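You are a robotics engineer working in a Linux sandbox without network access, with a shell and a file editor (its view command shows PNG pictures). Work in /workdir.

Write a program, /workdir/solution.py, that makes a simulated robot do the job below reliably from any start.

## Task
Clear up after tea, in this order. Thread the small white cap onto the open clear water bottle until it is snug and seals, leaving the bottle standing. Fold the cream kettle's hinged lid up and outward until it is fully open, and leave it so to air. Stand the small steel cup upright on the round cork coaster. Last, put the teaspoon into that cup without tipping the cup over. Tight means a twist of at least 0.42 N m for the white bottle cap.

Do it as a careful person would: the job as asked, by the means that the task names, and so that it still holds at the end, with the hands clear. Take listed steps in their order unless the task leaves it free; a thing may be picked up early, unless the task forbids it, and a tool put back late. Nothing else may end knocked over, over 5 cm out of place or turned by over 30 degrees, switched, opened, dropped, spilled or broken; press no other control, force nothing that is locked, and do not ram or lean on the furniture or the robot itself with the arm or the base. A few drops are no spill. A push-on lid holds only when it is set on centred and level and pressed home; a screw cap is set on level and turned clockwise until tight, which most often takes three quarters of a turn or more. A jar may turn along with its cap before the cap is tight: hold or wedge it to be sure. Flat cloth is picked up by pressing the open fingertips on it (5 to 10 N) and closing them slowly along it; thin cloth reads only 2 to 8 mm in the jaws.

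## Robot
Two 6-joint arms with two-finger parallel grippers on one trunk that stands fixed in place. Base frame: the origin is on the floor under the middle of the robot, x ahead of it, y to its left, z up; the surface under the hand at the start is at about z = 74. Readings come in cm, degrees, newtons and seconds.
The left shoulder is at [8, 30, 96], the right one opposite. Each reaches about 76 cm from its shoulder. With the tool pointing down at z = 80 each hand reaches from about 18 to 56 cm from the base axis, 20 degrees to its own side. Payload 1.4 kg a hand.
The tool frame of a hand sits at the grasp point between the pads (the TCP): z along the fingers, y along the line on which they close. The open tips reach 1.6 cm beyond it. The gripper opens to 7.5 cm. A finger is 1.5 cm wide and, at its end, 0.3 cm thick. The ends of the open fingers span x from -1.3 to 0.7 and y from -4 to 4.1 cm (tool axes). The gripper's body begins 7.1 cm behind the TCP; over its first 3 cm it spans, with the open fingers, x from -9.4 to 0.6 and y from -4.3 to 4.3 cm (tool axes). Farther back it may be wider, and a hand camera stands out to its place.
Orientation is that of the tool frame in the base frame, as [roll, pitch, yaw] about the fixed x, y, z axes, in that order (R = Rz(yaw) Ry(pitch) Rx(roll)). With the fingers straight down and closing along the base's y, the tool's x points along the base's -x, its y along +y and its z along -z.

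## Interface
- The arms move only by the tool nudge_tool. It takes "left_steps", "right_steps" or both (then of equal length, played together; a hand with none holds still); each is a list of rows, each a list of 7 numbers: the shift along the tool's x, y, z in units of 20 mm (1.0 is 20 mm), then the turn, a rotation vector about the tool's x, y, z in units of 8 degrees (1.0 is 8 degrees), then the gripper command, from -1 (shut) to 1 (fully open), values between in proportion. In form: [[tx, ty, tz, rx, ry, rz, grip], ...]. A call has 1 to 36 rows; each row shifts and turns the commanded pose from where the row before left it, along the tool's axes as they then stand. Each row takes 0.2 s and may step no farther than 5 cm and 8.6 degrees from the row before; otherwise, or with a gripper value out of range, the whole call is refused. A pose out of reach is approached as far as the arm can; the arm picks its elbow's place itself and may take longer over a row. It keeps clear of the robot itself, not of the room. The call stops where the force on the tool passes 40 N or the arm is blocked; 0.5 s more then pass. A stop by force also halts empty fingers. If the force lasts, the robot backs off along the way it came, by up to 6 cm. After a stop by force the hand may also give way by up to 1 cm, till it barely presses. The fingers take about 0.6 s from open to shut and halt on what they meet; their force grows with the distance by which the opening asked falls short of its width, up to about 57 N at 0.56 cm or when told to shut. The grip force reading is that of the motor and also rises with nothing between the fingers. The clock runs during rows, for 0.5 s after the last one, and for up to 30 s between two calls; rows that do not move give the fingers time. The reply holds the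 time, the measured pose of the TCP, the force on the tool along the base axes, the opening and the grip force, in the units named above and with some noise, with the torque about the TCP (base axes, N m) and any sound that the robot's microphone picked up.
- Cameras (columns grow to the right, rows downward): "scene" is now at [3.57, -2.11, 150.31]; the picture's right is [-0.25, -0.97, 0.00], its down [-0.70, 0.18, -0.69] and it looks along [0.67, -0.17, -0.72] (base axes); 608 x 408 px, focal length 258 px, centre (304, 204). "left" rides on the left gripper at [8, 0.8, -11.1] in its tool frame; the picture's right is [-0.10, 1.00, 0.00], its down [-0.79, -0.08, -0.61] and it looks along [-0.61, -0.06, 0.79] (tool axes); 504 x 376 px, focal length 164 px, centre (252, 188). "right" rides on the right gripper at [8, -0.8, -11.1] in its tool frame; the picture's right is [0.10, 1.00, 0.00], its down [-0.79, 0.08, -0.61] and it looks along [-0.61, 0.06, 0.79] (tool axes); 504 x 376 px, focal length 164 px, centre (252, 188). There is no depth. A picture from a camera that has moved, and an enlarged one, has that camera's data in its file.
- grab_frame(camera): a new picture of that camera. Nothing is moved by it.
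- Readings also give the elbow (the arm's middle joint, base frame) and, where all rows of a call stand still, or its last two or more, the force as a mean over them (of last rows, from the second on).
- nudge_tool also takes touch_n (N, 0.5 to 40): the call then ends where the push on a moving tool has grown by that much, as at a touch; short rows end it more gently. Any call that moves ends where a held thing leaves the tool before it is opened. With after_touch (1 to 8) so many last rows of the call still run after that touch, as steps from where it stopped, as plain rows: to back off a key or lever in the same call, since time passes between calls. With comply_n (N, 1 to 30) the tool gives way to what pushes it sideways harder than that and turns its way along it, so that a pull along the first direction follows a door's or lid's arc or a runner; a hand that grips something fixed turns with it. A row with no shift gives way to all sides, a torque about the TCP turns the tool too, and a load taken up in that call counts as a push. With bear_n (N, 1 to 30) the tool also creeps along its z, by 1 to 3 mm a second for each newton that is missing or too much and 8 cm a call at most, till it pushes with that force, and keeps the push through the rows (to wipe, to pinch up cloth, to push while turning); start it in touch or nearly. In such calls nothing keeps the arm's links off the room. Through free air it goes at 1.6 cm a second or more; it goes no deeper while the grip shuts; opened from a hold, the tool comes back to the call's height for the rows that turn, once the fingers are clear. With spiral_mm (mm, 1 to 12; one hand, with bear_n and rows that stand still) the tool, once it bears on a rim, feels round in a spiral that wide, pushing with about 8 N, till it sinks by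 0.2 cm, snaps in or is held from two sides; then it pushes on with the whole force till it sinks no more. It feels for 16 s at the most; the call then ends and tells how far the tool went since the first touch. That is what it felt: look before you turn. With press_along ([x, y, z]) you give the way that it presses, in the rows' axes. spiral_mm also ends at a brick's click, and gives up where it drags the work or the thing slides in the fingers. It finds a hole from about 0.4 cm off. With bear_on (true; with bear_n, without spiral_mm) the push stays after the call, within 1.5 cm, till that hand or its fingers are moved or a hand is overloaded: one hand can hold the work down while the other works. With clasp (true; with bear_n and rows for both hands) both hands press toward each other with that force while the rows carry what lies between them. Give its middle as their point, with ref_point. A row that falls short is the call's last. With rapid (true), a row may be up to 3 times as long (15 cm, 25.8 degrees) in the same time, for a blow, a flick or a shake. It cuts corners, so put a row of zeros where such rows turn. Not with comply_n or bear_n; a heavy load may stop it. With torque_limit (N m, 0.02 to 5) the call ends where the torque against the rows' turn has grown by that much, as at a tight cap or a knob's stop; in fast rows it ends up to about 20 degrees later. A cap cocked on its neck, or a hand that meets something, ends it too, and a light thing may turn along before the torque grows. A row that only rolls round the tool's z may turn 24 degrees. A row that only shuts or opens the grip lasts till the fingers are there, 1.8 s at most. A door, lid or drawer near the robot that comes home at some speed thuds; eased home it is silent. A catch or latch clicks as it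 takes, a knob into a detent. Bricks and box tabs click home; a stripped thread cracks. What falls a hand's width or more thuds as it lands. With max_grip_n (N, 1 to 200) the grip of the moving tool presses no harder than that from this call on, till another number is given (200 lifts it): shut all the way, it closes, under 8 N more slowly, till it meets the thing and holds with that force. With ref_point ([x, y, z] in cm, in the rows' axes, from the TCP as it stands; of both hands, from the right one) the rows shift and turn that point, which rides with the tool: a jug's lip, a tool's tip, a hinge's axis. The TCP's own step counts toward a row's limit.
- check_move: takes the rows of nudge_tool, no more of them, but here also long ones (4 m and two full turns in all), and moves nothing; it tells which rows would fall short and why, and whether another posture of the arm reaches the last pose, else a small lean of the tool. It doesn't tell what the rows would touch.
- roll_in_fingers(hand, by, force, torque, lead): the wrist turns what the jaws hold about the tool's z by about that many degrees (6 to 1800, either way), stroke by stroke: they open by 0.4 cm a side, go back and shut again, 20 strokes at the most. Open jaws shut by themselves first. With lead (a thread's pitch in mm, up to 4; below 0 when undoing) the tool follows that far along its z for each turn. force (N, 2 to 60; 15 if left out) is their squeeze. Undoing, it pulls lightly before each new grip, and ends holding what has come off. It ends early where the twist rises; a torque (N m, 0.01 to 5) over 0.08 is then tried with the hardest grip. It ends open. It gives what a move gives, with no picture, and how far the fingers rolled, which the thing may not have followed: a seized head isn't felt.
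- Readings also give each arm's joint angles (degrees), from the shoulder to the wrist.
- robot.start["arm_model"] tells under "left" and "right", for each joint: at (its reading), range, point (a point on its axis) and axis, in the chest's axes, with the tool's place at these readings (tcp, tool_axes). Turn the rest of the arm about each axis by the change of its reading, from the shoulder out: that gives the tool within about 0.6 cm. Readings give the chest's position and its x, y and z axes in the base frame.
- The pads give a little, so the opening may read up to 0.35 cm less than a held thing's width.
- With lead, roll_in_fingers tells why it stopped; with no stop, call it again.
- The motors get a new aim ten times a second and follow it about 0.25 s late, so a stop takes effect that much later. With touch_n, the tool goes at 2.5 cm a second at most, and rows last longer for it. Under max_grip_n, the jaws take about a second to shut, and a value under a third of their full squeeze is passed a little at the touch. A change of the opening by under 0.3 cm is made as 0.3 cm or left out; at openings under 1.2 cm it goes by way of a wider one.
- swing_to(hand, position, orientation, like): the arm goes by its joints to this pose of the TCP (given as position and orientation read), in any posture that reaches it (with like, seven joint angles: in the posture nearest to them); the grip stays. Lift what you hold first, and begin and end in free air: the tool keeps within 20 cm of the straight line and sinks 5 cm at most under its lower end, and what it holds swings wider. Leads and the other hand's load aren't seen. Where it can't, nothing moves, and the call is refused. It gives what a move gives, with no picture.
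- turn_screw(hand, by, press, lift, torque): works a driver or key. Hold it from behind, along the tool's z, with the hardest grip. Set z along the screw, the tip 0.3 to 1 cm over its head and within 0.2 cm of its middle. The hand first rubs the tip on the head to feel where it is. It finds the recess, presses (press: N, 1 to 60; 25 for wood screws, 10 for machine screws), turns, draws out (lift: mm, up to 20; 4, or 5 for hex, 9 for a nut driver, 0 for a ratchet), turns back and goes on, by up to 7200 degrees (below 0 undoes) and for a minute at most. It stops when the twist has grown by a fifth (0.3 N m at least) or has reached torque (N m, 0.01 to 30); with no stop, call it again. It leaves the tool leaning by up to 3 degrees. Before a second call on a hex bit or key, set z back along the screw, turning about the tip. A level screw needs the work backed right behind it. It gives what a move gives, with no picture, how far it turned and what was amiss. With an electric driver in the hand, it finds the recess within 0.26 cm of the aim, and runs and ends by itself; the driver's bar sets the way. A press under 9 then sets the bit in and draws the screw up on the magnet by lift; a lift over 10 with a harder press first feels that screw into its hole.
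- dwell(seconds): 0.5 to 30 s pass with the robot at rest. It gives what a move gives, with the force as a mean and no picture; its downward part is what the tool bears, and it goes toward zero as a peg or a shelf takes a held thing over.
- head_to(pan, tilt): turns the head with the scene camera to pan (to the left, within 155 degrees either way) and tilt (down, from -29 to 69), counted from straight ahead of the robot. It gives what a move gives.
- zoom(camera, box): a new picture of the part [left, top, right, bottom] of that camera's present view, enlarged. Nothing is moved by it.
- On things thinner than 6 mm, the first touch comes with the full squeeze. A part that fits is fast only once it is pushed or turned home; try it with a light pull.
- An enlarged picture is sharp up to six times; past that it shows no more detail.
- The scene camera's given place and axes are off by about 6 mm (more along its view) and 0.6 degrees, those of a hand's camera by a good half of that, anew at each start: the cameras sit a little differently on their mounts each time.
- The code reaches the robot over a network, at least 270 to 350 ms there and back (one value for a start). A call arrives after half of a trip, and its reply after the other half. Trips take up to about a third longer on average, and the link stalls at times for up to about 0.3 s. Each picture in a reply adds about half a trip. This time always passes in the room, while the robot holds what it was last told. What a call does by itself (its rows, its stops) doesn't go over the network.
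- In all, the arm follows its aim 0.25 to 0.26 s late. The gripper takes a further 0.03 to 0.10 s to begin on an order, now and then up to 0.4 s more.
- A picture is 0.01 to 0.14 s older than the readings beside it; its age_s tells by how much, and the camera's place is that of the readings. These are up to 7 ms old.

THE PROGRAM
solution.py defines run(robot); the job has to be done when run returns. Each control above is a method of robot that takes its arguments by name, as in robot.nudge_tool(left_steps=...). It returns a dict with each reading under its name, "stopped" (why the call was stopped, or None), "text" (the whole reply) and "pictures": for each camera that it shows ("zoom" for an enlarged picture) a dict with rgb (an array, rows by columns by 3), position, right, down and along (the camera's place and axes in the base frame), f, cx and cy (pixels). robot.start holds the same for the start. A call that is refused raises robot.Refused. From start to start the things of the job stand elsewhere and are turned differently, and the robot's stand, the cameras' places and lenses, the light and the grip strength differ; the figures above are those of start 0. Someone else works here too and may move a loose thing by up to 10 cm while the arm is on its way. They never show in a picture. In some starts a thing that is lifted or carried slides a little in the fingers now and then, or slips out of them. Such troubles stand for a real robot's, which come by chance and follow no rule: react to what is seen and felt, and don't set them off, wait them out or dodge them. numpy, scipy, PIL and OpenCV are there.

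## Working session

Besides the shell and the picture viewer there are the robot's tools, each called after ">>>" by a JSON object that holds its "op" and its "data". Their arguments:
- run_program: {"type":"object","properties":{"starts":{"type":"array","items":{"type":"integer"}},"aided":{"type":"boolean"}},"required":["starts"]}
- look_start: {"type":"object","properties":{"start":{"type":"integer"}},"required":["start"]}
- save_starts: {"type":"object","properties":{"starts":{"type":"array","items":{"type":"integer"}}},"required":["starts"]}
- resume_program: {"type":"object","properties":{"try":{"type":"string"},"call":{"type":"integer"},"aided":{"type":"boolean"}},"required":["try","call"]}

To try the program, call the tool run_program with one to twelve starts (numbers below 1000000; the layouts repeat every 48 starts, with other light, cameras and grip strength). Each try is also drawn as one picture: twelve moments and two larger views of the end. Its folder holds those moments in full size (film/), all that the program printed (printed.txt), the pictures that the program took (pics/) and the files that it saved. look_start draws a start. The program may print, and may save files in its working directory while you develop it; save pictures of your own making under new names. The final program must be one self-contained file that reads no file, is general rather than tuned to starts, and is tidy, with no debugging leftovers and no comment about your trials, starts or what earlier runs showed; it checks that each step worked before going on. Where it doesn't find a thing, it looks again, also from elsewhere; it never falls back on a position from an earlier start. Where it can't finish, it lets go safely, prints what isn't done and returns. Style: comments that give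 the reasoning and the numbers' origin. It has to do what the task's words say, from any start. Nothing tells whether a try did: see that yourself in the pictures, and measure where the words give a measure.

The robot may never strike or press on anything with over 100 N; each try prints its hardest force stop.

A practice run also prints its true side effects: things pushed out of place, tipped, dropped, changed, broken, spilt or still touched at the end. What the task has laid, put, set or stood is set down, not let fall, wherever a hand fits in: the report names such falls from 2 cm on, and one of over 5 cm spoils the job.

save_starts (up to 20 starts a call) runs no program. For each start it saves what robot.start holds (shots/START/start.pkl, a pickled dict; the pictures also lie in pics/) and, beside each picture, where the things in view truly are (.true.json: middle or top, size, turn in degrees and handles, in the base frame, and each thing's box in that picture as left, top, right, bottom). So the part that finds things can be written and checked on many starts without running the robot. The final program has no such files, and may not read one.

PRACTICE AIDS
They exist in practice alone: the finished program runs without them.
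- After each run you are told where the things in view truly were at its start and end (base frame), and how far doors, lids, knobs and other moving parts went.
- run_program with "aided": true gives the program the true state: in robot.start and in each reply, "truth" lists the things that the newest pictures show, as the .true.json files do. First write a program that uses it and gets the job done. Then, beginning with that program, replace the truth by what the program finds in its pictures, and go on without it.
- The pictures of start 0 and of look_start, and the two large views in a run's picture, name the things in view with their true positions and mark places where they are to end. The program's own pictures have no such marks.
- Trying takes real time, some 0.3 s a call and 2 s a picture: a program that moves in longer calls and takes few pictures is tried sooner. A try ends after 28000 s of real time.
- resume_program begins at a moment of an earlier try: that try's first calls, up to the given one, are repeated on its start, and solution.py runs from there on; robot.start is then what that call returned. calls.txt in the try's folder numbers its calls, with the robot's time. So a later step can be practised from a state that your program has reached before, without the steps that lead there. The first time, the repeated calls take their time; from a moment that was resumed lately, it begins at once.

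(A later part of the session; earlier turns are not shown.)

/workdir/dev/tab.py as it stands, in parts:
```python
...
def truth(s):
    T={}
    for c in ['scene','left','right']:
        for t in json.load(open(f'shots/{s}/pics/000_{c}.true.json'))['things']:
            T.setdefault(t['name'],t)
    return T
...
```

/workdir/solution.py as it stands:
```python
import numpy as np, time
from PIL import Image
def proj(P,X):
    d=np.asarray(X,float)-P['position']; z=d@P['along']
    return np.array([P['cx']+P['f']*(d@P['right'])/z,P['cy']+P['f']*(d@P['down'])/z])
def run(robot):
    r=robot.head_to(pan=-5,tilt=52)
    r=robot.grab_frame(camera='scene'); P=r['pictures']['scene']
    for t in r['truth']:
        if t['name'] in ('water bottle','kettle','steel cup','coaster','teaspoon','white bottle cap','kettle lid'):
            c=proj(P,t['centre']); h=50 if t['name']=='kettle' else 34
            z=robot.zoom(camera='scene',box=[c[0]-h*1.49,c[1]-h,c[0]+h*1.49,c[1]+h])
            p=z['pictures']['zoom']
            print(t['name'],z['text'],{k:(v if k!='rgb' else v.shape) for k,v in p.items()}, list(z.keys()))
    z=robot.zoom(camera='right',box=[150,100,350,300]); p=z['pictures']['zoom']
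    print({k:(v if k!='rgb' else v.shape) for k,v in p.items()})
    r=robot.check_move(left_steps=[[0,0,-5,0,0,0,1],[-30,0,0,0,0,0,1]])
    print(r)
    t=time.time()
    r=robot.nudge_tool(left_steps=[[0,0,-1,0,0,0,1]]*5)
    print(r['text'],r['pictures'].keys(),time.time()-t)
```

>>> {"op": "run_program", "data": {"starts": [1], "aided": true}}

```text
start 1: the program ran to its end; ended at 8 s after 12 calls; force stops 0; side effects: none; picture: runs/005_start1/film.png
truly, at the start (base frame, cm): water bottle middle [44.0, 25.1, 82.9], turned -85.0 degrees; kettle lid middle [64.3, 0.1, 93.9], turned to -0.0 degrees (shut 0.0, open 82.0); steel cup middle [52.7, -17.5, 76.6], turned -128.0 degrees; coaster middle [44.1, 5.0, 74.3], turned -13.0 degrees; teaspoon middle [29.6, -0.5, 74.7], turned -108.0 degrees; battery middle [55.5, -46.0, 74.5], turned 90.0 degrees; white bottle cap middle [54.0, 26.0, 74.8], turned -180.0 degrees; battery middle [58.0, -46.0, 74.5], turned -100.0 degrees; used battery box middle [53.0, -55.5, 76.2], turned -180.0 degrees; drying cloth middle [72.9, -32.2, 74.1], its own corners [[83.5, -16.3, 74.2], [57.9, -21.3, 74.5], [62.7, -47.2, 74.1], [88.2, -42.1, 74.3]], 100% lying open; kettle switch middle [69.5, -9.7, 76.2], turned to -0.0 degrees (shut 0.0, open 14.0); kettle middle [67.1, 0.0, 83.8], turned 0.0 degrees; wipe pack lid middle [69.5, 46.5, 79.0], turned to -0.0 degrees (shut 0.0, open 150.0); wet wipe pack middle [69.5, 46.5, 76.6], turned 112.0 degrees
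truly, at the end (base frame, cm): water bottle middle [44.0, 25.1, 82.9], turned -85.0 degrees; kettle lid middle [64.3, 0.1, 93.9], turned to -0.0 degrees (shut 0.0, open 82.0); steel cup middle [52.7, -17.5, 76.6], turned -128.0 degrees; coaster middle [44.1, 5.0, 74.3], turned -13.0 degrees; teaspoon middle [29.6, -0.5, 74.7], turned -108.0 degrees; battery middle [55.5, -46.0, 74.5], turned 90.0 degrees; battery middle [58.0, -46.0, 74.5], turned -100.0 degrees; used battery box middle [53.0, -55.5, 76.2], turned -180.0 degrees; white bottle cap middle [54.0, 26.0, 74.8], turned -180.0 degrees; drying cloth middle [72.9, -32.2, 74.1], its own corners [[83.5, -16.3, 74.2], [57.9, -21.3, 74.5], [62.7, -47.2, 74.1], [88.2, -42.1, 74.3]], 100% lying open; kettle switch middle [69.5, -9.7, 76.2], turned to -0.0 degrees (shut 0.0, open 14.0); kettle middle [67.1, 0.0, 83.8], turned 0.0 degrees
truly, parts that move: kettle lid turns from 0 (shut) to 82 (open) degrees: -0 at the start, -0 to -0 on the way, -0 at the end; kettle switch turns from 0 (shut) to 14 (open) degrees: -0 at the start, -0 to -0 on the way, -0 at the end; wipe pack lid turns from 0 (shut) to 150 (open) degrees: -0 at the start, -0 to -0 on the way, -0 at the end
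ntre': [29.6, -0.5, 74.7], 'size': [14.0, 2.9, 1.4], 'yaw': -108.0, 'tilt': 0, 'foot_top_z': [74.0, 75.4], 'handles': [[30.2, 1.3, 74.7]]}, {'name': 'battery', 'centre': [55.5, -46.0, 74.5], 'size': [4.4, 1.0, 1.0], 'yaw': 90.0, 'tilt': 0, 'foot_top_z': [74.0, 75.0]}, {'name': 'white bottle cap', 'centre': [54.0, 26.0, 74.8], 'size': [4.3, 4.3, 1.7], 'yaw': -180.0, 'tilt': 0, 'foot_top_z': [74.0, 75.7]}, {'name': 'battery', 'centre': [58.0, -46.0, 74.5], 'size': [4.4, 1.0, 1.0], 'yaw': -100.0, 'tilt': 0, 'foot_top_z': [74.0, 75.0]}, {'name': 'used battery box', 'centre': [53.0, -55.5, 76.2], 'size': [8.0, 6.0, 4.5], 'yaw': -180.0, 'tilt': 0, 'foot_top_z': [74.0, 78.5]}, {'name': 'drying cloth', 'centre': [72.9, -32.2, 74.1], 'corners': [[62.7, -47.2, 74.1], [88.2, -42.1, 74.3], [83.5, -16.3, 74.2], [57.9, -21.3, 74.5]], 'top_z': 74.5, 'own_corners': [[83.5, -16.3, 74.2], [57.9, -21.3, 74.5], [62.7, -47.2, 74.1], [88.2, -42.1, 74.3]], 'lies_open': 1.0}, {'name': 'kettle switch', 'centre': [69.5, -9.7, 76.2], 'handles': [[69.8, -10.1, 76.6]], 'moves': 'turns', 'axis': [0.87, 0.5, 0.0], 'pivot': [67.6, -6.3, 76.2], 'now': -0.0, 'shut_open': [0.0, 14.0]}, {'name': 'kettle', 'centre': [67.1, 0.0, 83.8], 'size': [21.9, 15.6, 19.6], 'yaw': 0.0, 'tilt': 0, 'foot_top_z': [74.0, 93.6], 'handles': [[76.5, 0.0, 85.3]]}, {'name': 'wipe pack lid', 'centre': [69.5, 46.5, 79.0], 'handles': [[72.5, 47.7, 79.0]], 'moves': 'turns', 'axis': [0.37, -0.93, 0.0], 'pivot': [66.9, 45.5, 78.9], 'now': -0.0, 'shut_open': [0.0, 150.0]}, {'name': 'wet wipe pack', 'centre': [69.5, 46.5, 76.6], 'size': [21.6, 11.8, 5.1], 'yaw': 112.0, 'tilt': 0, 'foot_top_z': [74.0, 79.1]}], 'pictures': {}}
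time_s: 7.6
left_position: [30.36, 30.1, 98.02]
left_orientation: [-179.7, -0.8, -179.9]
left_force: [2.6, 0.0, -2.0]
left_ft_torque: [-0.02, -0.07, 0.02]
left_finger_gap: 7.49
left_finger_force: 0.1
left_joint angles: [-0.4, 4.1, 0.0, 100.4, 76.3, 89.7, -0.3]
left_elbow: [9.91, 30.0, 122.29]
right_position: [39.37, -30.03, 88.49]
right_orientation: [179.6, -0.8, -179.9]
right_force: [0.6, 0.0, 0.2]
right_ft_torque: [-0.01, 0.02, 0.01]
right_finger_gap: 7.49
right_finger_force: 0.0
right_joint angles: [-0.2, 26.8, 0.0, 93.3, 60.6, 89.6, -0.3]
right_elbow: [19.89, -30.01, 119.58]
left joints allow a turn about the tool's z of: [120.0, -120.0]
chest position: [0.0, -0.01, 96.01]
chest axes: [[1.0, 0.0, 0.0], [0.0, 1.0, 0.0], [0.0, 0.0, 1.0]]
head pan, tilt: [-5.0, 52.0] dict_keys([]) 1.686767816543579
```

```bash
cd /workdir; ls runs/005_start1 runs/005_start1/pics; cut -c1-420 runs/005_start1/printed.txt | head -12; cat runs/005_start1/calls.txt | cut -c1-200
cat > dev/mont.py <<'E'
import sys
from PIL import Image, ImageDraw
def mont(files,out,cols=3,w=None,labels=True):
    ims=[Image.open(f).convert('RGB') if isinstance(f,str) else Image.fromarray(f) for f in files]
    W=w or max(i.width for i in ims)
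    ims=[i.resize((W,int(i.height*W/i.width)),Image.LANCZOS) if w else i for i in ims]
    H=max(i.height for i in ims)
    M=Image.new('RGB',(W*min(cols,len(ims)),H*((len(ims)+cols-1)//cols)))
    d=ImageDraw.Draw(M)
    for k,i in enumerate(ims):
        M.paste(i,(W*(k%cols),H*(k//cols)))
        if labels and isinstance(files[k],str): d.text((W*(k%cols)+3,H*(k//cols)+3),'/'.join(files[k].split('/')[-3::2]),fill=(255,255,0))
    M.save(out)
if __name__=='__main__':
    mont(sys.argv[4:],sys.argv[1],int(sys.argv[2]),int(sys.argv[3]) or None)
E
python3 dev/mont.py dev/v.png 3 0 runs/005_start1/pics/*zoom*.png
```

```text
runs/005_start1:
calls.txt
film
film.png
pics
printed.txt
solution.py

runs/005_start1/pics:
000_left.json
000_left.png
000_right.json
000_right.png
000_scene.json
000_scene.png
002_scene.json
002_scene.png
003_zoom.json
003_zoom.png
004_zoom.json
004_zoom.png
005_zoom.json
005_zoom.png
006_zoom.json
006_zoom.png
007_zoom.json
007_zoom.png
008_zoom.json
008_zoom.png
009_zoom.json
009_zoom.png
010_zoom.json
010_zoom.png
water bottle 6.00 times; it has an f, cx and cy of its own {'position': array([  3.24,  -0.68, 149.48]), 'right': array([-0.0872, -0.9962,  0.    ]), 'down': array([-0.7855,  0.0687, -0.615 ]), 'along': array([ 0.6126, -0.0536, -0.7885]), 'f': 1711.6, 'cx': 961.8, 'cy': -37.0, 'age_s': 0.04, 'rgb': (408, 608, 3)} ['stopped', 'text', '6.00 times; it has an f, cx and cy of its own', 'truth', 'pictures']
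kettle lid 6.00 times; it has an f, cx and cy of its own {'position': array([  3.24,  -0.68, 149.48]), 'right': array([-0.0872, -0.9962,  0.    ]), 'down': array([-0.7855,  0.0687, -0.615 ]), 'along': array([ 0.6126, -0.0536, -0.7885]), 'f': 1712.8, 'cx': 432.7, 'cy': 493.8, 'age_s': 0.032, 'rgb': (408, 608, 3)} ['stopped', 'text', '6.00 times; it has an f, cx and cy of its own', 'truth', 'pictures']
steel cup 6.00 times; it has an f, cx and cy of its own {'position': array([  3.24,  -0.68, 149.48]), 'right': array([-0.0872, -0.9962,  0.    ]), 'down': array([-0.7855,  0.0687, -0.615 ]), 'along': array([ 0.6126, -0.0536, -0.7885]), 'f': 1712.8, 'cx': 63.7, 'cy': 111.0, 'age_s': 0.024, 'rgb': (408, 608, 3)} ['stopped', 'text', '6.00 times; it has an f, cx and cy of its own', 'truth', 'pictures']
coaster 6.00 times; it has an f, cx and cy of its own {'position': array([  3.24,  -0.68, 149.48]), 'right': array([-0.0872, -0.9962,  0.    ]), 'down': array([-0.7855,  0.0687, -0.615 ]), 'along': array([ 0.6126, -0.0536, -0.7885]), 'f': 1712.8, 'cx': 492.1, 'cy': -92.4, 'age_s': 0.027, 'rgb': (408, 608, 3)} ['stopped', 'text', '6.00 times; it has an f, cx and cy of its own', 'truth', 'pictures']
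teaspoon 6.00 times; it has an f, cx and cy of its own {'position': array([  3.24,  -0.68, 149.48]), 'right': array([-0.0872, -0.9962,  0.    ]), 'down': array([-0.7855,  0.0687, -0.615 ]), 'along': array([ 0.6126, -0.0536, -0.7885]), 'f': 1712.8, 'cx': 360.7, 'cy': -373.2, 'age_s': 0.049, 'rgb': (408, 608, 3)} ['stopped', 'text', '6.00 times; it has an f, cx and cy of its own', 'truth', 'pictures']
white bottle cap 6.00 times; it has an f, cx and cy of its own {'position': array([  3.24,  -0.68, 149.48]), 'right': array([-0.0872, -0.9962,  0.    ]), 'down': array([-0.7855,  0.0687, -0.615 ]), 'along': array([ 0.6126, -0.0536, -0.7885]), 'f': 1712.8, 'cx': 903.7, 'cy': 51.6, 'age_s': 0.045, 'rgb': (408, 608, 3)} ['stopped', 'text', '6.00 times; it has an f, cx and cy of its own', 'truth', 'pictures']
kettle 4.08 times; it has an f, cx and cy of its own {'position': array([  3.24,  -0.68, 149.48]), 'right': array([-0.0872, -0.9962,  0.    ]), 'down': array([-0.7855,  0.0687, -0.615 ]), 'along': array([ 0.6126, -0.0536, -0.7885]), 'f': 1164.7, 'cx': 384.0, 'cy': 328.4, 'age_s': 0.037, 'rgb': (408, 608, 3)} ['stopped', 'text', '4.08 times; it has an f, cx and cy of its own', 'truth', 'pictures']
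{'position': array([ 31.38, -30.91,  99.62]), 'right': array([-0.0978,  0.9952,  0.0069]), 'down': array([0.7955, 0.074 , 0.6014]), 'along': array([ 0.5979,  0.0644, -0.799 ]), 'f': 308.8, 'cx': 255.8, 'cy': 165.4, 'age_s': 0.037, 'rgb': (376, 504, 3)}
{'stopped': None, 'text': 'left hand would fall short: row 2 (row 2: joint 4 at its end (1 is at the shoulder); short by 46.6 cm and 0.0 degrees; no clear posture reaches the last pose from here)', 'left hand would fall short': 'row 2 (row 2: joint 4 at its end (1 is at the shoulder); short by 46.6 cm and 0.0 degrees; no clear posture reaches the last pose from here)', 'truth': [{'name': 'water bottle', 'centre': [44
time_s: 7.6
left_position: [30.36, 30.1, 98.02]
left_orientation: [-179.7, -0.8, -179.9]
1 1.2 s head_to
2 1.6 s grab_frame
3 2.0 s zoom
4 2.5 s zoom
5 3.0 s zoom
6 3.4 s zoom
7 3.9 s zoom
8 4.4 s zoom
9 4.9 s zoom
10 5.4 s zoom
11 5.8 s check_move
12 7.6 s nudge_tool
```

View /workdir/dev/v.png

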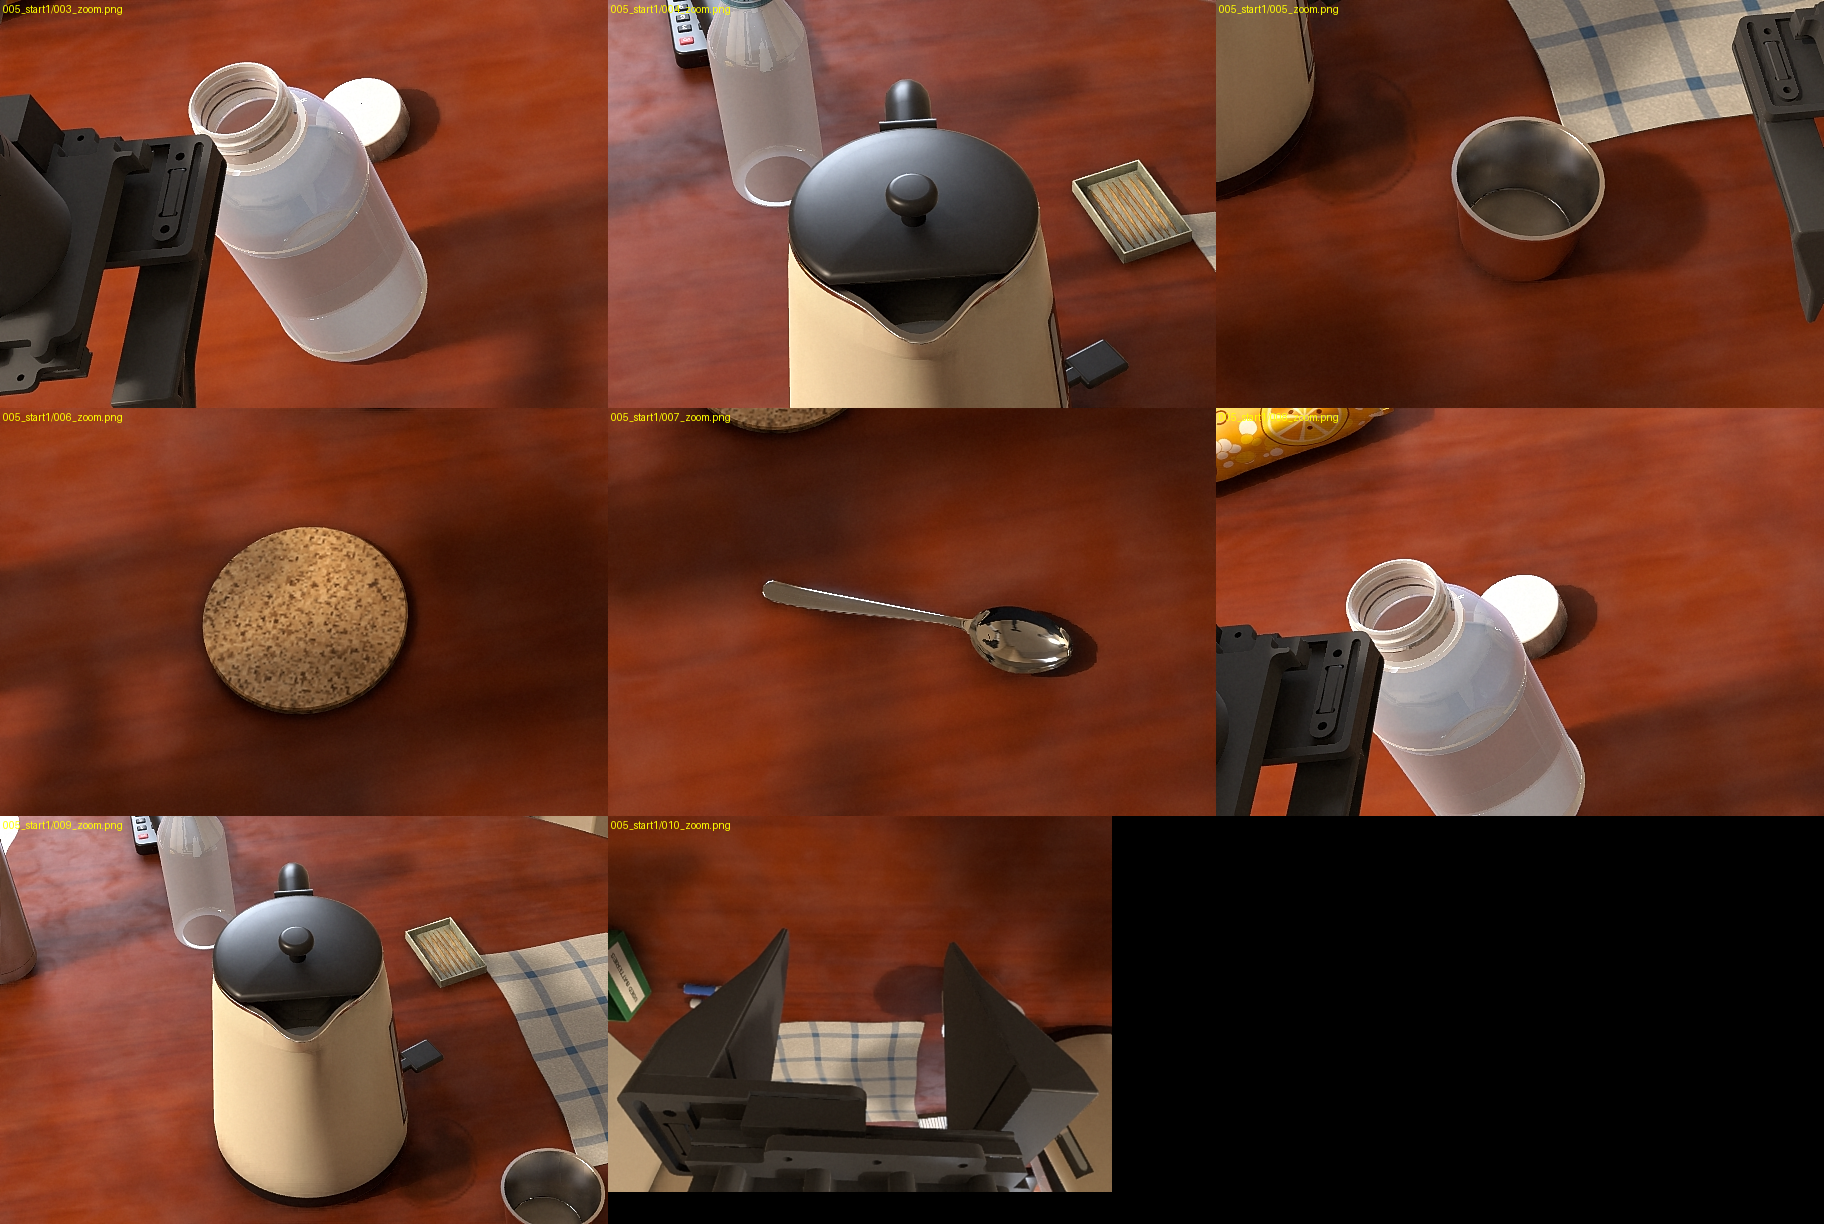

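```bash
cd /workdir; mkdir -p dev/src; cat > dev/base.py <<'E'
import numpy as np, cv2, pickle, time
from scipy.spatial.transform import Rotation as Rot
from scipy.optimize import least_squares
def rv(v): return Rot.from_rotvec(np.asarray(v,float)).as_matrix()
def logR(R): return Rot.from_matrix(R).as_rotvec()
def rpy(a): return Rot.from_euler('xyz',a,degrees=True).as_matrix()
def proj(P,X):
    d=np.asarray(X,float)-P['position']; z=d@P['along']
    return np.stack([P['cx']+P['f']*(d@P['right'])/z,P['cy']+P['f']*(d@P['down'])/z],-1)
def tool(yaw,lean=0,roll=0):
    """fingers down, camera behind; lean tips fingers forward along heading yaw"""
    return rv([0,0,np.radians(yaw)])@rv([0,-np.radians(lean),0])@np.diag([-1.,1,-1])@rv([0,0,np.radians(roll)])
J=[0,1,3,4,5,6]
class Kin:
    def __init__(s,m,chest=(0,0,96.)):
        s.at=np.array(m['at'])[J]; s.rng=np.array(m['range'])[J]
        s.pt=np.array(m['point'])[J]+chest; a=np.array(m['axis'])[J]; s.ax=a/np.linalg.norm(a,axis=1)[:,None]
        s.p0=np.array(m['tcp'])+chest; s.R0=Rot.from_matrix(np.array(m['tool_axes']).T).as_matrix()
    def chain(s,q):
        R=np.eye(3); t=np.zeros(3); pts=[];axs=[]
        for i in range(6):
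            pts.append(R@s.pt[i]+t); axs.append(R@s.ax[i])
            Ri=cv2.Rodrigues(s.ax[i]*np.radians(q[i]-s.at[i]))[0]
            t=t+R@(s.pt[i]-Ri@s.pt[i]); R=R@Ri
        return R@s.p0+t,R@s.R0,np.array(pts),np.array(axs)
    def fk(s,q): return s.chain(q)[:2]
    def ik(s,p,R,q0,margin=0):
        q=np.array(q0,float)
        for _ in range(60):
            pp,RR,pts,axs=s.chain(q)
            e=np.r_[p-pp,20*cv2.Rodrigues(R@RR.T)[0].ravel()]
            if np.abs(e).max()<0.01: break
            Jm=np.vstack([np.cross(axs,pp-pts).T,20*axs.T])
            d=np.degrees(np.linalg.solve(Jm.T@Jm+0.3*np.eye(6),Jm.T@e))
            d*=min(1,25/np.abs(d).max())
            q=np.clip(q+d,s.rng[:,0]+margin,s.rng[:,1]-margin)
        return q,np.linalg.norm(e)
def rows_to(p0,R0,p1,R1,grip,step=2.5,turn=6):
    w=logR(R0.T@R1); n=int(max(1,np.ceil(max(np.linalg.norm(p1-p0)/step,np.degrees(np.linalg.norm(w))/turn))))
    out=[]
    for k in range(n):
        Rk=R0@rv(w*k/n)
        out.append([*(Rk.T@(p1-p0)/n/2),*(np.degrees(w)/n/8),grip])
    return [[float(x) for x in r] for r in out]
def pose(r,h): return np.array(r[h+'_position']),rpy(r[h+'_orientation'])
def joints(r,h): return np.array(r[h+'_joint angles'])[J]
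E
cat > dev/e1.py <<'E'
def run(robot):
    r=robot.start; log=[]
    K={h:Kin(r['arm_model'][h]) for h in ('left','right')}
    def show(tag,h='left'):
        p,R=pose(r,h); pf,Rf=K[h].fk(joints(r,h))
        print(tag,r['time_s'],p,r[h+'_orientation'],r[h+'_force'],r[h+'_ft_torque'],'fk',np.round(pf-p,2),np.round(np.degrees(logR(Rf@R.T)),2),r['stopped'])
    show('start')
    for k in range(3):
        r=robot.nudge_tool(left_steps=[[0,0,0,0,0,0,1]]*2); show('zero')
    for k in range(8):
        r=robot.nudge_tool(left_steps=[[0,0,-0.05,0,0,0,1]]); show('up1mm')
    for k in range(8):
        r=robot.nudge_tool(left_steps=[[0,0.05,0,0,0,0,1]]); show('y1mm')
    for k in range(8):
        r=robot.nudge_tool(left_steps=[[0,-0.05,0,0,0,0,1]]); show('-y1mm')
    for k in range(3):
        r=robot.nudge_tool(left_steps=[[0,0,-1,0,0,0,1]]*2); show('up4')
    r=robot.dwell(seconds=2); show('dwell')
    for k in range(3):
        r=robot.nudge_tool(left_steps=[[-1,0,0,0,0,0,1]]*2); show('fwd4')
    for k in range(3):
        r=robot.nudge_tool(left_steps=[[1,0,0,0,0,0,1]]*2); show('back4')
    for k in range(3):
        r=robot.nudge_tool(left_steps=[[0,0,0,0,0,1,1]]*3); show('roll24')
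    for k in range(3):
        r=robot.nudge_tool(left_steps=[[0,0,0,0,0,-1,1]]*3); show('roll-24')
    for k in range(3):
        r=robot.nudge_tool(left_steps=[[0,0,1,0,0,0,1]]*2); show('down4')
    for k in range(3):
        r=robot.nudge_tool(left_steps=[[0,0,0,0,0,0,1]]*2); show('zero')
    r=robot.nudge_tool(left_steps=[[0,0,0.5,0,0,0,-1]]*18,touch_n=4); show('touch'); print(r['text'])
    for k in range(2):
        r=robot.nudge_tool(left_steps=[[0,0,0,0,0,0,-1]]*2); show('zero')
    r=robot.nudge_tool(left_steps=[[0,0,-1,0,0,0,-1]]*2); show('up4')
E
cat dev/base.py dev/e1.py > solution.py
```

```text
(no output)
```

>>> {"op": "run_program", "data": {"starts": [0]}}

```text
start 0: the program ran to its end; ended at 70 s after 53 calls; force stops 0; side effects: none; picture: runs/006_start0/film.png
truly, at the start (base frame, cm): water bottle middle [45.2, 2.3, 82.9], turned 82.0 degrees; kettle lid middle [65.2, -9.9, 93.9], turned to -0.0 degrees (shut 0.0, open 82.0); steel cup middle [46.9, -33.3, 76.6], turned 36.0 degrees; coaster middle [47.6, -8.7, 74.3], turned 169.0 degrees; teaspoon middle [36.5, -13.0, 74.7], turned 81.0 degrees; white bottle cap middle [54.9, 16.0, 74.8], turned -180.0 degrees; wipe pack lid middle [69.5, 36.5, 79.0], turned to -0.0 degrees (shut 0.0, open 150.0); wet wipe pack middle [69.5, 36.5, 76.6], turned 112.0 degrees; battery middle [55.5, -56.0, 74.5], turned 90.0 degrees; battery middle [58.0, -56.0, 74.5], turned -100.0 degrees; kettle switch middle [70.4, -19.7, 76.2], turned to -0.0 degrees (shut 0.0, open 14.0); kettle middle [68.0, -10.0, 83.8], turned 0.0 degrees; drying cloth middle [72.9, -42.2, 74.1], its own corners [[83.5, -26.3, 74.2], [57.9, -31.3, 74.5], [62.7, -57.2, 74.1], [88.2, -52.1, 74.3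]], 100% lying open; used battery box middle [53.0, -65.5, 76.2], turned -180.0 degrees
truly, at the end (base frame, cm): water bottle middle [45.2, 2.3, 82.9], turned 82.0 degrees; kettle lid middle [65.2, -9.9, 93.9], turned to -0.0 degrees (shut 0.0, open 82.0); steel cup middle [46.9, -33.3, 76.6], turned 36.0 degrees; coaster middle [47.6, -8.7, 74.3], turned 169.0 degrees; teaspoon middle [36.5, -13.0, 74.7], turned 81.0 degrees; white bottle cap middle [54.9, 16.0, 74.8], turned -180.0 degrees; battery middle [55.5, -56.0, 74.5], turned 90.0 degrees; battery middle [58.0, -56.0, 74.5], turned -100.0 degrees; kettle switch middle [70.4, -19.7, 76.2], turned to -0.0 degrees (shut 0.0, open 14.0); kettle middle [68.0, -10.0, 83.8], turned 0.0 degrees; drying cloth middle [72.9, -42.2, 74.1], its own corners [[83.5, -26.3, 74.2], [57.9, -31.3, 74.5], [62.7, -57.2, 74.1], [88.2, -52.1, 74.3]], 100% lying open; used battery box middle [53.0, -65.5, 76.2], turned -180.0 degrees; wipe pack lid middle [69.5, 36.5, 79.0], turned to -0.0 degrees (shut 0.0, open 150.0); wet wipe pack middle [69.5, 36.5, 76.6], turned 112.0 degrees
truly, parts that move: kettle lid turns from 0 (shut) to 82 (open) degrees: -0 at the start, -0 to -0 on the way, -0 at the end; wipe pack lid turns from 0 (shut) to 150 (open) degrees: -0 at the start, -0 to -0 on the way, -0 at the end; kettle switch turns from 0 (shut) to 14 (open) degrees: -0 at the start, -0 to -0 on the way, -0 at the end
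4] fk [-0.    0.02  0.05] [-0.   -0.1  -0.01] None
down4 53.0 [29.44 29.9  96.31] [179.4, 0.7, 179.0] [2.3, -1.1, 2.3] [-0.03, 0.05, -0.05] fk [0.02 0.01 0.01] [ 0.   -0.   -0.01] None
down4 54.3 [29.51 29.95 92.38] [179.4, 0.8, 179.2] [0.1, -2.2, 2.9] [-0.03, 0.07, 0.04] fk [ 0.    0.   -0.03] [ 0.   -0.   -0.11] None
down4 55.6 [29.51 29.98 88.35] [179.4, 0.8, 179.3] [0.2, 0.5, 2.2] [0.01, 0.06, -0.04] fk [-0.05  0.01 -0.  ] [ 0.    0.1  -0.01] None
zero 56.8 [29.5  29.99 88.35] [179.4, 0.8, 179.3] [-0.4, -0.9, 0.6] [-0.03, 0.06, 0.01] fk [-0.04  0.   -0.  ] [ 0.01  0.1  -0.11] None
zero 58.1 [29.5  29.99 88.35] [179.4, 0.7, 179.3] [0.1, -0.2, 2.2] [0.01, 0.05, -0.03] fk [-0.04  0.   -0.  ] [ 0.   -0.   -0.11] None
zero 59.3 [29.49 29.99 88.34] [179.4, 0.7, 179.3] [-0.3, -0.2, 1.7] [0.01, 0.04, -0.02] fk [-0.03  0.    0.01] [ 0.   -0.   -0.11] None
touch 65.7 [29.61 30.04 75.52] [179.4, 0.5, 179.3] [2.4, -0.1, 0.4] [0.02, 0.07, 0.02] fk [-0.03 -0.01 -0.02] [ 0.   -0.   -0.01] stopped in row 14 (left hand): the force on the tool changed by as much as was asked; the commanded pose now lies on the row's line, as far along as the tool got
time_s: 65.7
left_position: [29.61, 30.04, 75.52]
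left_orientation: [179.4, 0.5, 179.3]
left_force: [2.4, -0.1, 0.4]
left_ft_torque: [0.02, 0.07, 0.02]
left_finger_gap: 0.0
left_finger_force: 42.0
left_joint angles: [0.4, 24.6, 0.0, 133.3, 21.6, 90.6, -0.3]
left_elbow: [19.0, 29.91, 120.01]
right_position: [39.59, -30.15, 88.46]
right_orientation: [179.9, -0.2, 180.0]
right_force: [-0.8, -0.2, 0.1]
right_ft_torque: [0.01, 0.0, 0.02]
right_finger_gap: 7.5
right_finger_force: 0.1
right_joint angles: [-0.3, 26.7, 0.0, 93.4, 60.0, 89.9, -0.2]
right_elbow: [19.92, -30.09, 119.61]
left joints allow a turn about the tool's z of: [120.0, -120.0]
chest position: [-0.0, 0.01, 96.0]
chest axes: [[1.0, 0.0, 0.0], [0.0, 1.0, 0.0], [0.0, 0.0, 1.0]]
head pan, tilt: [-14.5, 46.2]
stopped in row 14 (left hand): the force on the tool changed by as much as was asked; the commanded pose now lies on the row's line, as far along as the tool got
zero 67.0 [29.6  30.05 75.52] [179.4, 0.6, 179.3] [0.3, -1.4, -0.9] [0.04, -0.06, 0.01] fk [-0.02 -0.02 -0.01] [ 0.   -0.   -0.01] None
zero 68.2 [29.6  30.05 75.52] [179.4, 0.6, 179.3] [0.7, -1.3, 0.5] [0.08, -0.05, 0.04] fk [-0.02 -0.02 -0.01] [ 0.   -0.   -0.01] None
up4 69.5 [29.04 30.05 79.17] [179.4, -0.5, 179.3] [0.4, -1.5, -2.7] [-0.07, -0.06, 0.02] fk [-0.03 -0.01 -0.02] [-0.   -0.   -0.01] None
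```

```bash
cd /workdir; head -44 runs/006_start0/printed.txt | sed 's/fk.*//'
```

```text
start 0.0 [39.4  29.99 88.69] [179.4, -0.8, 179.5] [-0.4, 0.1, 0.9] [0.03, 0.02, 0.0] 
zero 1.1 [39.4  29.97 88.69] [179.4, -0.8, 179.4] [0.3, -0.3, -0.2] [-0.01, 0.0, 0.01] 
zero 2.4 [39.4  29.97 88.69] [179.4, -0.8, 179.4] [-0.5, -0.6, 0.7] [-0.02, 0.01, -0.01] 
zero 3.7 [39.4  29.97 88.69] [179.4, -0.8, 179.4] [-0.5, 0.2, -0.5] [0.0, -0.01, 0.01] 
up1mm 4.8 [39.38 29.97 88.7 ] [179.4, -0.8, 179.4] [-1.5, 0.2, -0.8] [0.03, -0.05, 0.0] 
up1mm 5.9 [39.33 29.96 88.7 ] [179.4, -0.9, 179.4] [-1.5, -0.2, -0.8] [-0.01, -0.04, 0.01] 
up1mm 7.0 [39.3  29.94 88.78] [179.4, -1.1, 179.4] [-2.5, 0.7, -0.9] [0.0, -0.02, -0.03] 
up1mm 8.1 [39.26 29.95 88.8 ] [179.4, -1.2, 179.4] [-1.2, -0.7, -1.5] [0.03, -0.01, 0.01] 
up1mm 9.1 [39.31 29.94 88.95] [179.4, -1.1, 179.4] [2.6, 0.3, -0.5] [0.02, -0.01, -0.02] 
up1mm 10.2 [39.21 29.95 88.93] [179.4, -1.4, 179.4] [-1.1, -0.5, -1.9] [0.01, -0.04, 0.02] 
up1mm 11.3 [39.18 29.92 89.06] [179.4, -1.5, 179.4] [0.3, -0.4, -2.9] [0.0, -0.03, 0.02] 
up1mm 12.3 [39.19 29.95 89.04] [179.4, -1.4, 179.4] [-1.4, -0.6, -1.2] [0.0, -0.03, 0.02] 
y1mm 13.4 [39.19 30.02 89.09] [179.4, -1.5, 179.5] [0.1, -0.3, -1.9] [0.01, -0.01, 0.01] 
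y1mm 14.4 [39.21 30.03 89.11] [179.4, -1.4, 179.5] [-1.1, -0.6, -1.0] [0.01, -0.06, 0.04] 
y1mm 15.5 [39.22 30.16 89.11] [179.4, -1.4, 179.5] [0.2, -0.5, -1.2] [0.03, 0.0, 0.0] 
y1mm 16.6 [39.23 30.16 89.12] [179.4, -1.4, 179.5] [-0.3, -1.2, -1.8] [0.01, -0.03, 0.02] 
y1mm 17.6 [39.26 30.27 89.12] [179.4, -1.4, 179.5] [-2.5, -0.6, -0.5] [0.0, 0.01, -0.01] 
y1mm 18.7 [39.24 30.37 89.14] [179.4, -1.4, 179.5] [-0.7, -0.8, -2.2] [0.0, 0.0, 0.04] 
y1mm 19.8 [39.23 30.49 89.14] [179.4, -1.4, 179.5] [-0.4, -0.4, -1.3] [-0.01, -0.02, 0.03] 
y1mm 20.8 [39.25 30.6  89.14] [179.4, -1.4, 179.5] [0.2, -0.4, -1.8] [-0.03, -0.01, 0.0] 
-y1mm 21.9 [39.26 30.57 89.15] [179.4, -1.4, 179.5] [-1.5, -0.8, -1.6] [0.01, -0.01, 0.02] 
-y1mm 22.9 [39.24 30.51 89.15] [179.4, -1.4, 179.4] [0.1, 0.0, -1.5] [0.04, -0.04, -0.01] 
-y1mm 24.0 [39.26 30.48 89.15] [179.4, -1.4, 179.4] [-0.3, 0.2, -1.0] [0.01, 0.01, -0.03] 
-y1mm 25.0 [39.24 30.41 89.16] [179.4, -1.3, 179.4] [-1.6, -0.1, -1.2] [0.03, 0.01, -0.01] 
-y1mm 26.1 [39.24 30.39 89.17] [179.4, -1.3, 179.4] [-0.3, -0.1, -1.7] [0.01, -0.01, -0.05] 
-y1mm 27.1 [39.27 30.31 89.16] [179.4, -1.3, 179.5] [0.8, 0.3, -1.7] [0.02, -0.01, -0.04] 
-y1mm 28.2 [39.27 30.26 89.19] [179.4, -1.3, 179.5] [0.1, 0.1, -1.9] [0.0, -0.02, -0.06] 
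-y1mm 29.2 [39.26 30.13 89.19] [179.4, -1.3, 179.5] [0.4, 0.7, -0.3] [-0.03, -0.03, -0.03] 
up4 30.7 [39.38 30.06 92.96] [179.4, -1.7, 179.5] [-4.2, -0.5, -2.6] [0.02, -0.06, 0.01] 
up4 32.0 [39.49 29.99 97.06] [179.4, -1.6, 179.5] [-1.8, -0.3, -2.5] [0.0, -0.03, 0.01] 
up4 33.2 [ 39.47  29.99 100.46] [179.4, -0.8, 179.5] [-3.4, 0.5, -2.1] [0.04, -0.04, 0.01] 
dwell 36.1 [ 39.48  29.98 100.47] [179.4, -0.8, 179.5] [-3.4, 0.5, -2.2] [-0.03, -0.05, -0.08] 
fwd4 37.1 [ 40.19  30.   100.51] [179.4, -0.2, 179.5] [-5.9, 0.3, -3.9] [-0.02, -0.01, -0.02] 
fwd4 38.2 [ 40.72  29.93 100.31] [179.4, -0.1, 179.5] [-4.2, 0.4, -2.6] [0.02, 0.0, -0.04] 
fwd4 39.3 [ 41.23  29.94 100.25] [179.4, 0.2, 179.5] [-0.2, 0.7, 0.4] [-0.04, 0.05, -0.01] 
back4 40.5 [37.47 29.94 99.91] [179.4, -0.1, 179.5] [8.3, 1.7, 2.6] [-0.03, -0.05, -0.05] 
back4 41.8 [33.38 30.02 99.96] [179.4, -0.2, 179.5] [6.1, 0.2, 2.9] [-0.01, 0.05, 0.02] 
back4 43.1 [ 29.55  30.1  100.01] [179.4, 0.0, 179.6] [5.8, 0.5, 3.0] [0.02, 0.05, 0.04] 
roll24 44.5 [29.5  30.01 99.97] [179.4, -0.3, 156.1] [4.2, 0.0, 1.5] [0.02, -0.03, 0.02] 
roll24 46.0 [ 29.54  30.   100.06] [179.5, -0.4, 132.0] [1.1, 0.3, 0.1] [-0.03, -0.03, 0.1] 
roll24 47.4 [ 29.55  29.95 100.08] [179.4, -0.4, 108.1] [1.8, 0.5, 0.3] [-0.03, -0.08, 0.03] 
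roll-24 48.9 [ 29.18  29.88 100.02] [179.6, -0.5, 130.8] [-2.7, -0.9, -1.4] [0.0, -0.01, -0.05] 
roll-24 50.4 [ 29.06  29.9  100.04] [179.4, -0.2, 155.1] [-2.4, -0.8, -3.2] [0.0, 0.02, -0.08] 
roll-24 51.8 [29.1  29.82 99.98] [179.4, -0.1, 178.8] [-3.3, -0.8, -1.1] [0.02, -0.01, -0.04] 
```

```bash
cd /workdir; cat >> dev/base.py <<'E'
class Bot:
    def __init__(s,robot):
        s.robot=robot; s.r=robot.start; s.K={h:Kin(s.r['arm_model'][h]) for h in ('left','right')}
        s.grip={'left':1,'right':1}; s.rec=[]; s.f=open('log.txt','w')
        s.truth={}; s.note(s.r)
    def log(s,*a): print(*a,file=s.f,flush=True)
    def note(s,r):
        for t in r.get('truth',[]): s.truth[t['name']]=t
    def call(s,name,**k):
        r=getattr(s.robot,name)(**k); s.note(r)
        if 'left_position' in r: s.r=r
        return r
    def show(s,tag,h):
        r=s.r; s.log(tag,r['time_s'],r[h+'_position'],r[h+'_orientation'],'F',r[h+'_force'],'T',r[h+'_ft_torque'],'g',r[h+'_finger_gap'],r[h+'_finger_force'],r['stopped'] or '', '|'.join(l for l in r['text'].split('\n') if not l.startswith(('left_','right_','chest','head','time','left joints','right joints','stopped'))))
    def nudge(s,h,rows,**k):
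        for i in range(0,len(rows),36):
            r=s.call('nudge_tool',**{h+'_steps':rows[i:i+36]},**k)
            if r['stopped']: break
        return r
    def move(s,h,p,R=None,fix=0,step=2.5,turn=6,**k):
        p=np.array(p,float)
        if R is None: R=pose(s.r,h)[1]
        for i in range(1+fix):
            p0,R0=pose(s.r,h)
            if i and np.linalg.norm(p-p0)<0.08 and np.linalg.norm(logR(R0.T@R))<0.008: break
            r=s.nudge(h,rows_to(p0,R0,p,R,s.grip[h],step,turn),**k)
            if r['stopped']: break
        return r
    def jaws(s,h,g,**k):
        s.grip[h]=g; return s.nudge(h,[[0,0,0,0,0,0,g]],**k)
    def pic(s,cam,tag='',box=None):
        r=s.call('grab_frame',camera=cam) if box is None else s.call('zoom',camera=cam,box=[float(b) for b in box])
        P=list(r['pictures'].values())[0]
        s.rec.append(dict(tag=tag,cam=cam,P=P,r={k:v for k,v in s.r.items() if k not in('pictures','truth','arm_model')},truth=dict(s.truth)))
        if box is None: setattr(s,'last_'+cam,P)
        return P
    def look(s,cam,X,tag='',zoom=6):
        P=s.last_scene if cam=='scene' else s.pic(cam,'full')
        c=proj(P,X); H,W=P['rgb'].shape[:2]; w,h=W/zoom/2,H/zoom/2
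        c=np.clip(c,[w,h],[W-w,H-h])
        return s.pic(cam,tag,[c[0]-w,c[1]-h,c[0]+w,c[1]+h])
    def save(s): pickle.dump(dict(rec=s.rec,model=s.robot.start['arm_model']),open('rec.pkl','wb'))
    def park(s):
        for h,y in(('left',1),('right',-1)):
            p,R=pose(s.r,h); s.move(h,p+[0,0,9]); s.move(h,[27,38*y,97],tool(15*y))
E
cat > dev/e2.py <<'E'
def run(robot):
    b=Bot(robot); b.park()
    b.call('head_to',pan=0,tilt=55); P=b.pic('scene','map')
    b.pic('scene','mapz',[152,102,456,306])
    for X in ([35,25,74],[35,-25,74],[65,30,74],[65,-30,74]): b.look('scene',X,'tile',2.5)
    for n in ('water bottle','kettle lid','white bottle cap','coaster','steel cup'): b.look('scene',b.truth[n]['centre'],n)
    for h,y in(('left',1),('right',-1)):
        for p,a in [([27,38,97],(15,0,0)),([40,30,97],(0,0,0)),([40,30,97],(0,0,60)),([40,30,97],(0,0,-60)),([35,10,98],(-30,0,0)),([48,10,100],(-25,20,0)),([56,15,101],(-15,35,0)),([60,0,104],(-30,55,0)),([40,25,100],(0,30,0)),
                    ([32,30,97],(0,0,0)),([32,30,84],(0,0,0)),([32,30,78],(0,0,0)),([32,30,84],(0,0,0)),([32,30,84],(0,0,80)),([32,30,84],(0,0,-80)),([32,30,84],(0,0,0)),([36,30,86],(0,30,0)),([36,30,86],(0,-15,0)),([27,38,97],(15,0,0))]:
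            b.move(h,[p[0],p[1]*y,p[2]],tool(a[0]*y,a[1],a[2])); b.show('pose',h); b.pic(h,'cal')
    b.save()
E
cat dev/base.py dev/e2.py > solution.py
```

```text
(no output)
```

>>> {"op": "run_program", "data": {"starts": [0,2], "aided": true}}

```text
start 0: the program ran to its end; ended at 140 s after 92 calls; force stops 0; side effects: none; picture: runs/007_start0/film.png
truly, at the start (base frame, cm): water bottle middle [45.2, 2.3, 82.9], turned 82.0 degrees; kettle lid middle [65.2, -9.9, 93.9], turned to -0.0 degrees (shut 0.0, open 82.0); steel cup middle [46.9, -33.3, 76.6], turned 36.0 degrees; coaster middle [47.6, -8.7, 74.3], turned 169.0 degrees; teaspoon middle [36.5, -13.0, 74.7], turned 81.0 degrees; white bottle cap middle [54.9, 16.0, 74.8], turned -180.0 degrees; wipe pack lid middle [69.5, 36.5, 79.0], turned to -0.0 degrees (shut 0.0, open 150.0); wet wipe pack middle [69.5, 36.5, 76.6], turned 112.0 degrees; battery middle [55.5, -56.0, 74.5], turned 90.0 degrees; battery middle [58.0, -56.0, 74.5], turned -100.0 degrees; kettle switch middle [70.4, -19.7, 76.2], turned to -0.0 degrees (shut 0.0, open 14.0); kettle middle [68.0, -10.0, 83.8], turned 0.0 degrees; drying cloth middle [72.9, -42.2, 74.1], its own corners [[83.5, -26.3, 74.2], [57.9, -31.3, 74.5], [62.7, -57.2, 74.1], [88.2, -52.1, 74.3]], 100% lying open; used battery box middle [53.0, -65.5, 76.2], turned -180.0 degrees
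truly, at the end (base frame, cm): water bottle middle [45.2, 2.3, 82.9], turned 82.0 degrees; kettle lid middle [65.2, -9.9, 93.9], turned to -0.0 degrees (shut 0.0, open 82.0); steel cup middle [46.9, -33.3, 76.6], turned 36.0 degrees; coaster middle [47.6, -8.7, 74.3], turned 169.0 degrees; teaspoon middle [36.5, -13.0, 74.7], turned 81.0 degrees; battery middle [55.5, -56.0, 74.5], turned 90.0 degrees; battery middle [58.0, -56.0, 74.5], turned -100.0 degrees; white bottle cap middle [54.9, 16.0, 74.8], turned -180.0 degrees
truly, parts that move: kettle lid turns from 0 (shut) to 82 (open) degrees: -0 at the start, -0 to -0 on the way, -0 at the end; wipe pack lid turns from 0 (shut) to 150 (open) degrees: -0 at the start, -0 to -0 on the way, -0 at the end; kettle switch turns from 0 (shut) to 14 (open) degrees: -0 at the start, -0 to -0 on the way, -0 at the end

start 2: the program ran to its end; ended at 138 s after 92 calls; force stops 0; side effects: none; picture: runs/007_start2/film.png
truly, at the start (base frame, cm): water bottle middle [56.1, 4.3, 82.9], turned -26.0 degrees; kettle lid middle [65.7, -9.9, 93.9], turned to -0.0 degrees (shut 0.0, open 82.0); steel cup middle [52.6, -29.0, 76.6], turned -64.0 degrees; coaster middle [46.6, -14.1, 74.3], turned 19.0 degrees; teaspoon middle [33.0, -13.7, 74.7], turned 62.0 degrees; white bottle cap middle [55.4, 16.0, 74.8], turned -180.0 degrees; kettle switch middle [70.9, -19.7, 76.2], turned to -0.0 degrees (shut 0.0, open 14.0); kettle middle [68.5, -10.0, 83.8], turned 0.0 degrees; battery middle [60.5, -56.0, 74.5], turned 90.0 degrees; wipe pack lid middle [74.5, 36.5, 79.0], turned to -0.0 degrees (shut 0.0, open 150.0); wet wipe pack middle [74.5, 36.5, 76.6], turned 112.0 degrees; battery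 middle [63.0, -56.0, 74.5], turned -100.0 degrees; used battery box middle [58.0, -65.5, 76.2], turned -180.0 degrees; drying cloth middle [77.9, -42.2, 74.1], its own corners [[88.5, -26.3, 74.2], [62.9, -31.3, 74.5], [67.7, -57.2, 74.1], [93.2, -52.1, 74.3]], 100% lying open
truly, at the end (base frame, cm): water bottle middle [56.1, 4.3, 82.9], turned -26.0 degrees; kettle lid middle [65.7, -9.9, 93.9], turned to -0.0 degrees (shut 0.0, open 82.0); steel cup middle [52.6, -29.0, 76.6], turned -64.0 degrees; coaster middle [46.6, -14.1, 74.3], turned 19.0 degrees; teaspoon middle [33.0, -13.7, 74.7], turned 62.0 degrees; white bottle cap middle [55.4, 16.0, 74.8], turned -180.0 degrees; battery middle [60.5, -56.0, 74.5], turned 90.0 degrees
truly, parts that move: kettle lid turns from 0 (shut) to 82 (open) degrees: -0 at the start, -0 to -0 on the way, -0 at the end; kettle switch turns from 0 (shut) to 14 (open) degrees: -0 at the start, -0 to -0 on the way, -0 at the end; wipe pack lid turns from 0 (shut) to 150 (open) degrees: -0 at the start, -0 to -0 on the way, -0 at the end
```

```bash
cd /workdir; ls runs/007_start0; python3 - <<'E'
import sys; sys.path.insert(0,'dev')
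from base import *; from mont import mont
D=pickle.load(open('runs/007_start0/rec.pkl','rb'))['rec']
def rect(P,x0=15,x1=95,y0=-55,y1=55,s=4):
    X,Y=np.meshgrid(np.arange(x1,x0,-1/s),np.arange(y1,y0,-1/s),indexing='ij')
    W=np.stack([X,Y,np.full_like(X,74)],-1); uv=proj(P,W).astype(np.float32)
    uv[(W-P['position'])@P['along']<1]=-1
    return cv2.remap(P['rgb'],uv[...,0]-.5,uv[...,1]-.5,cv2.INTER_LINEAR)
cal=[d for d in D if d['tag']=='cal']
ims=[D[0]['P']['rgb'],D[1]['P']['rgb'],rect(D[0]['P'])]+[cal[i]['P']['rgb'] for i in (1,4,7)]+[rect(cal[i]['P']) for i in (1,4,7)]
mont(ims,'dev/v.png',3,560)
E
```

```text
calls.txt
film
film.png
log.txt
pics
printed.txt
rec.pkl
solution.py
```

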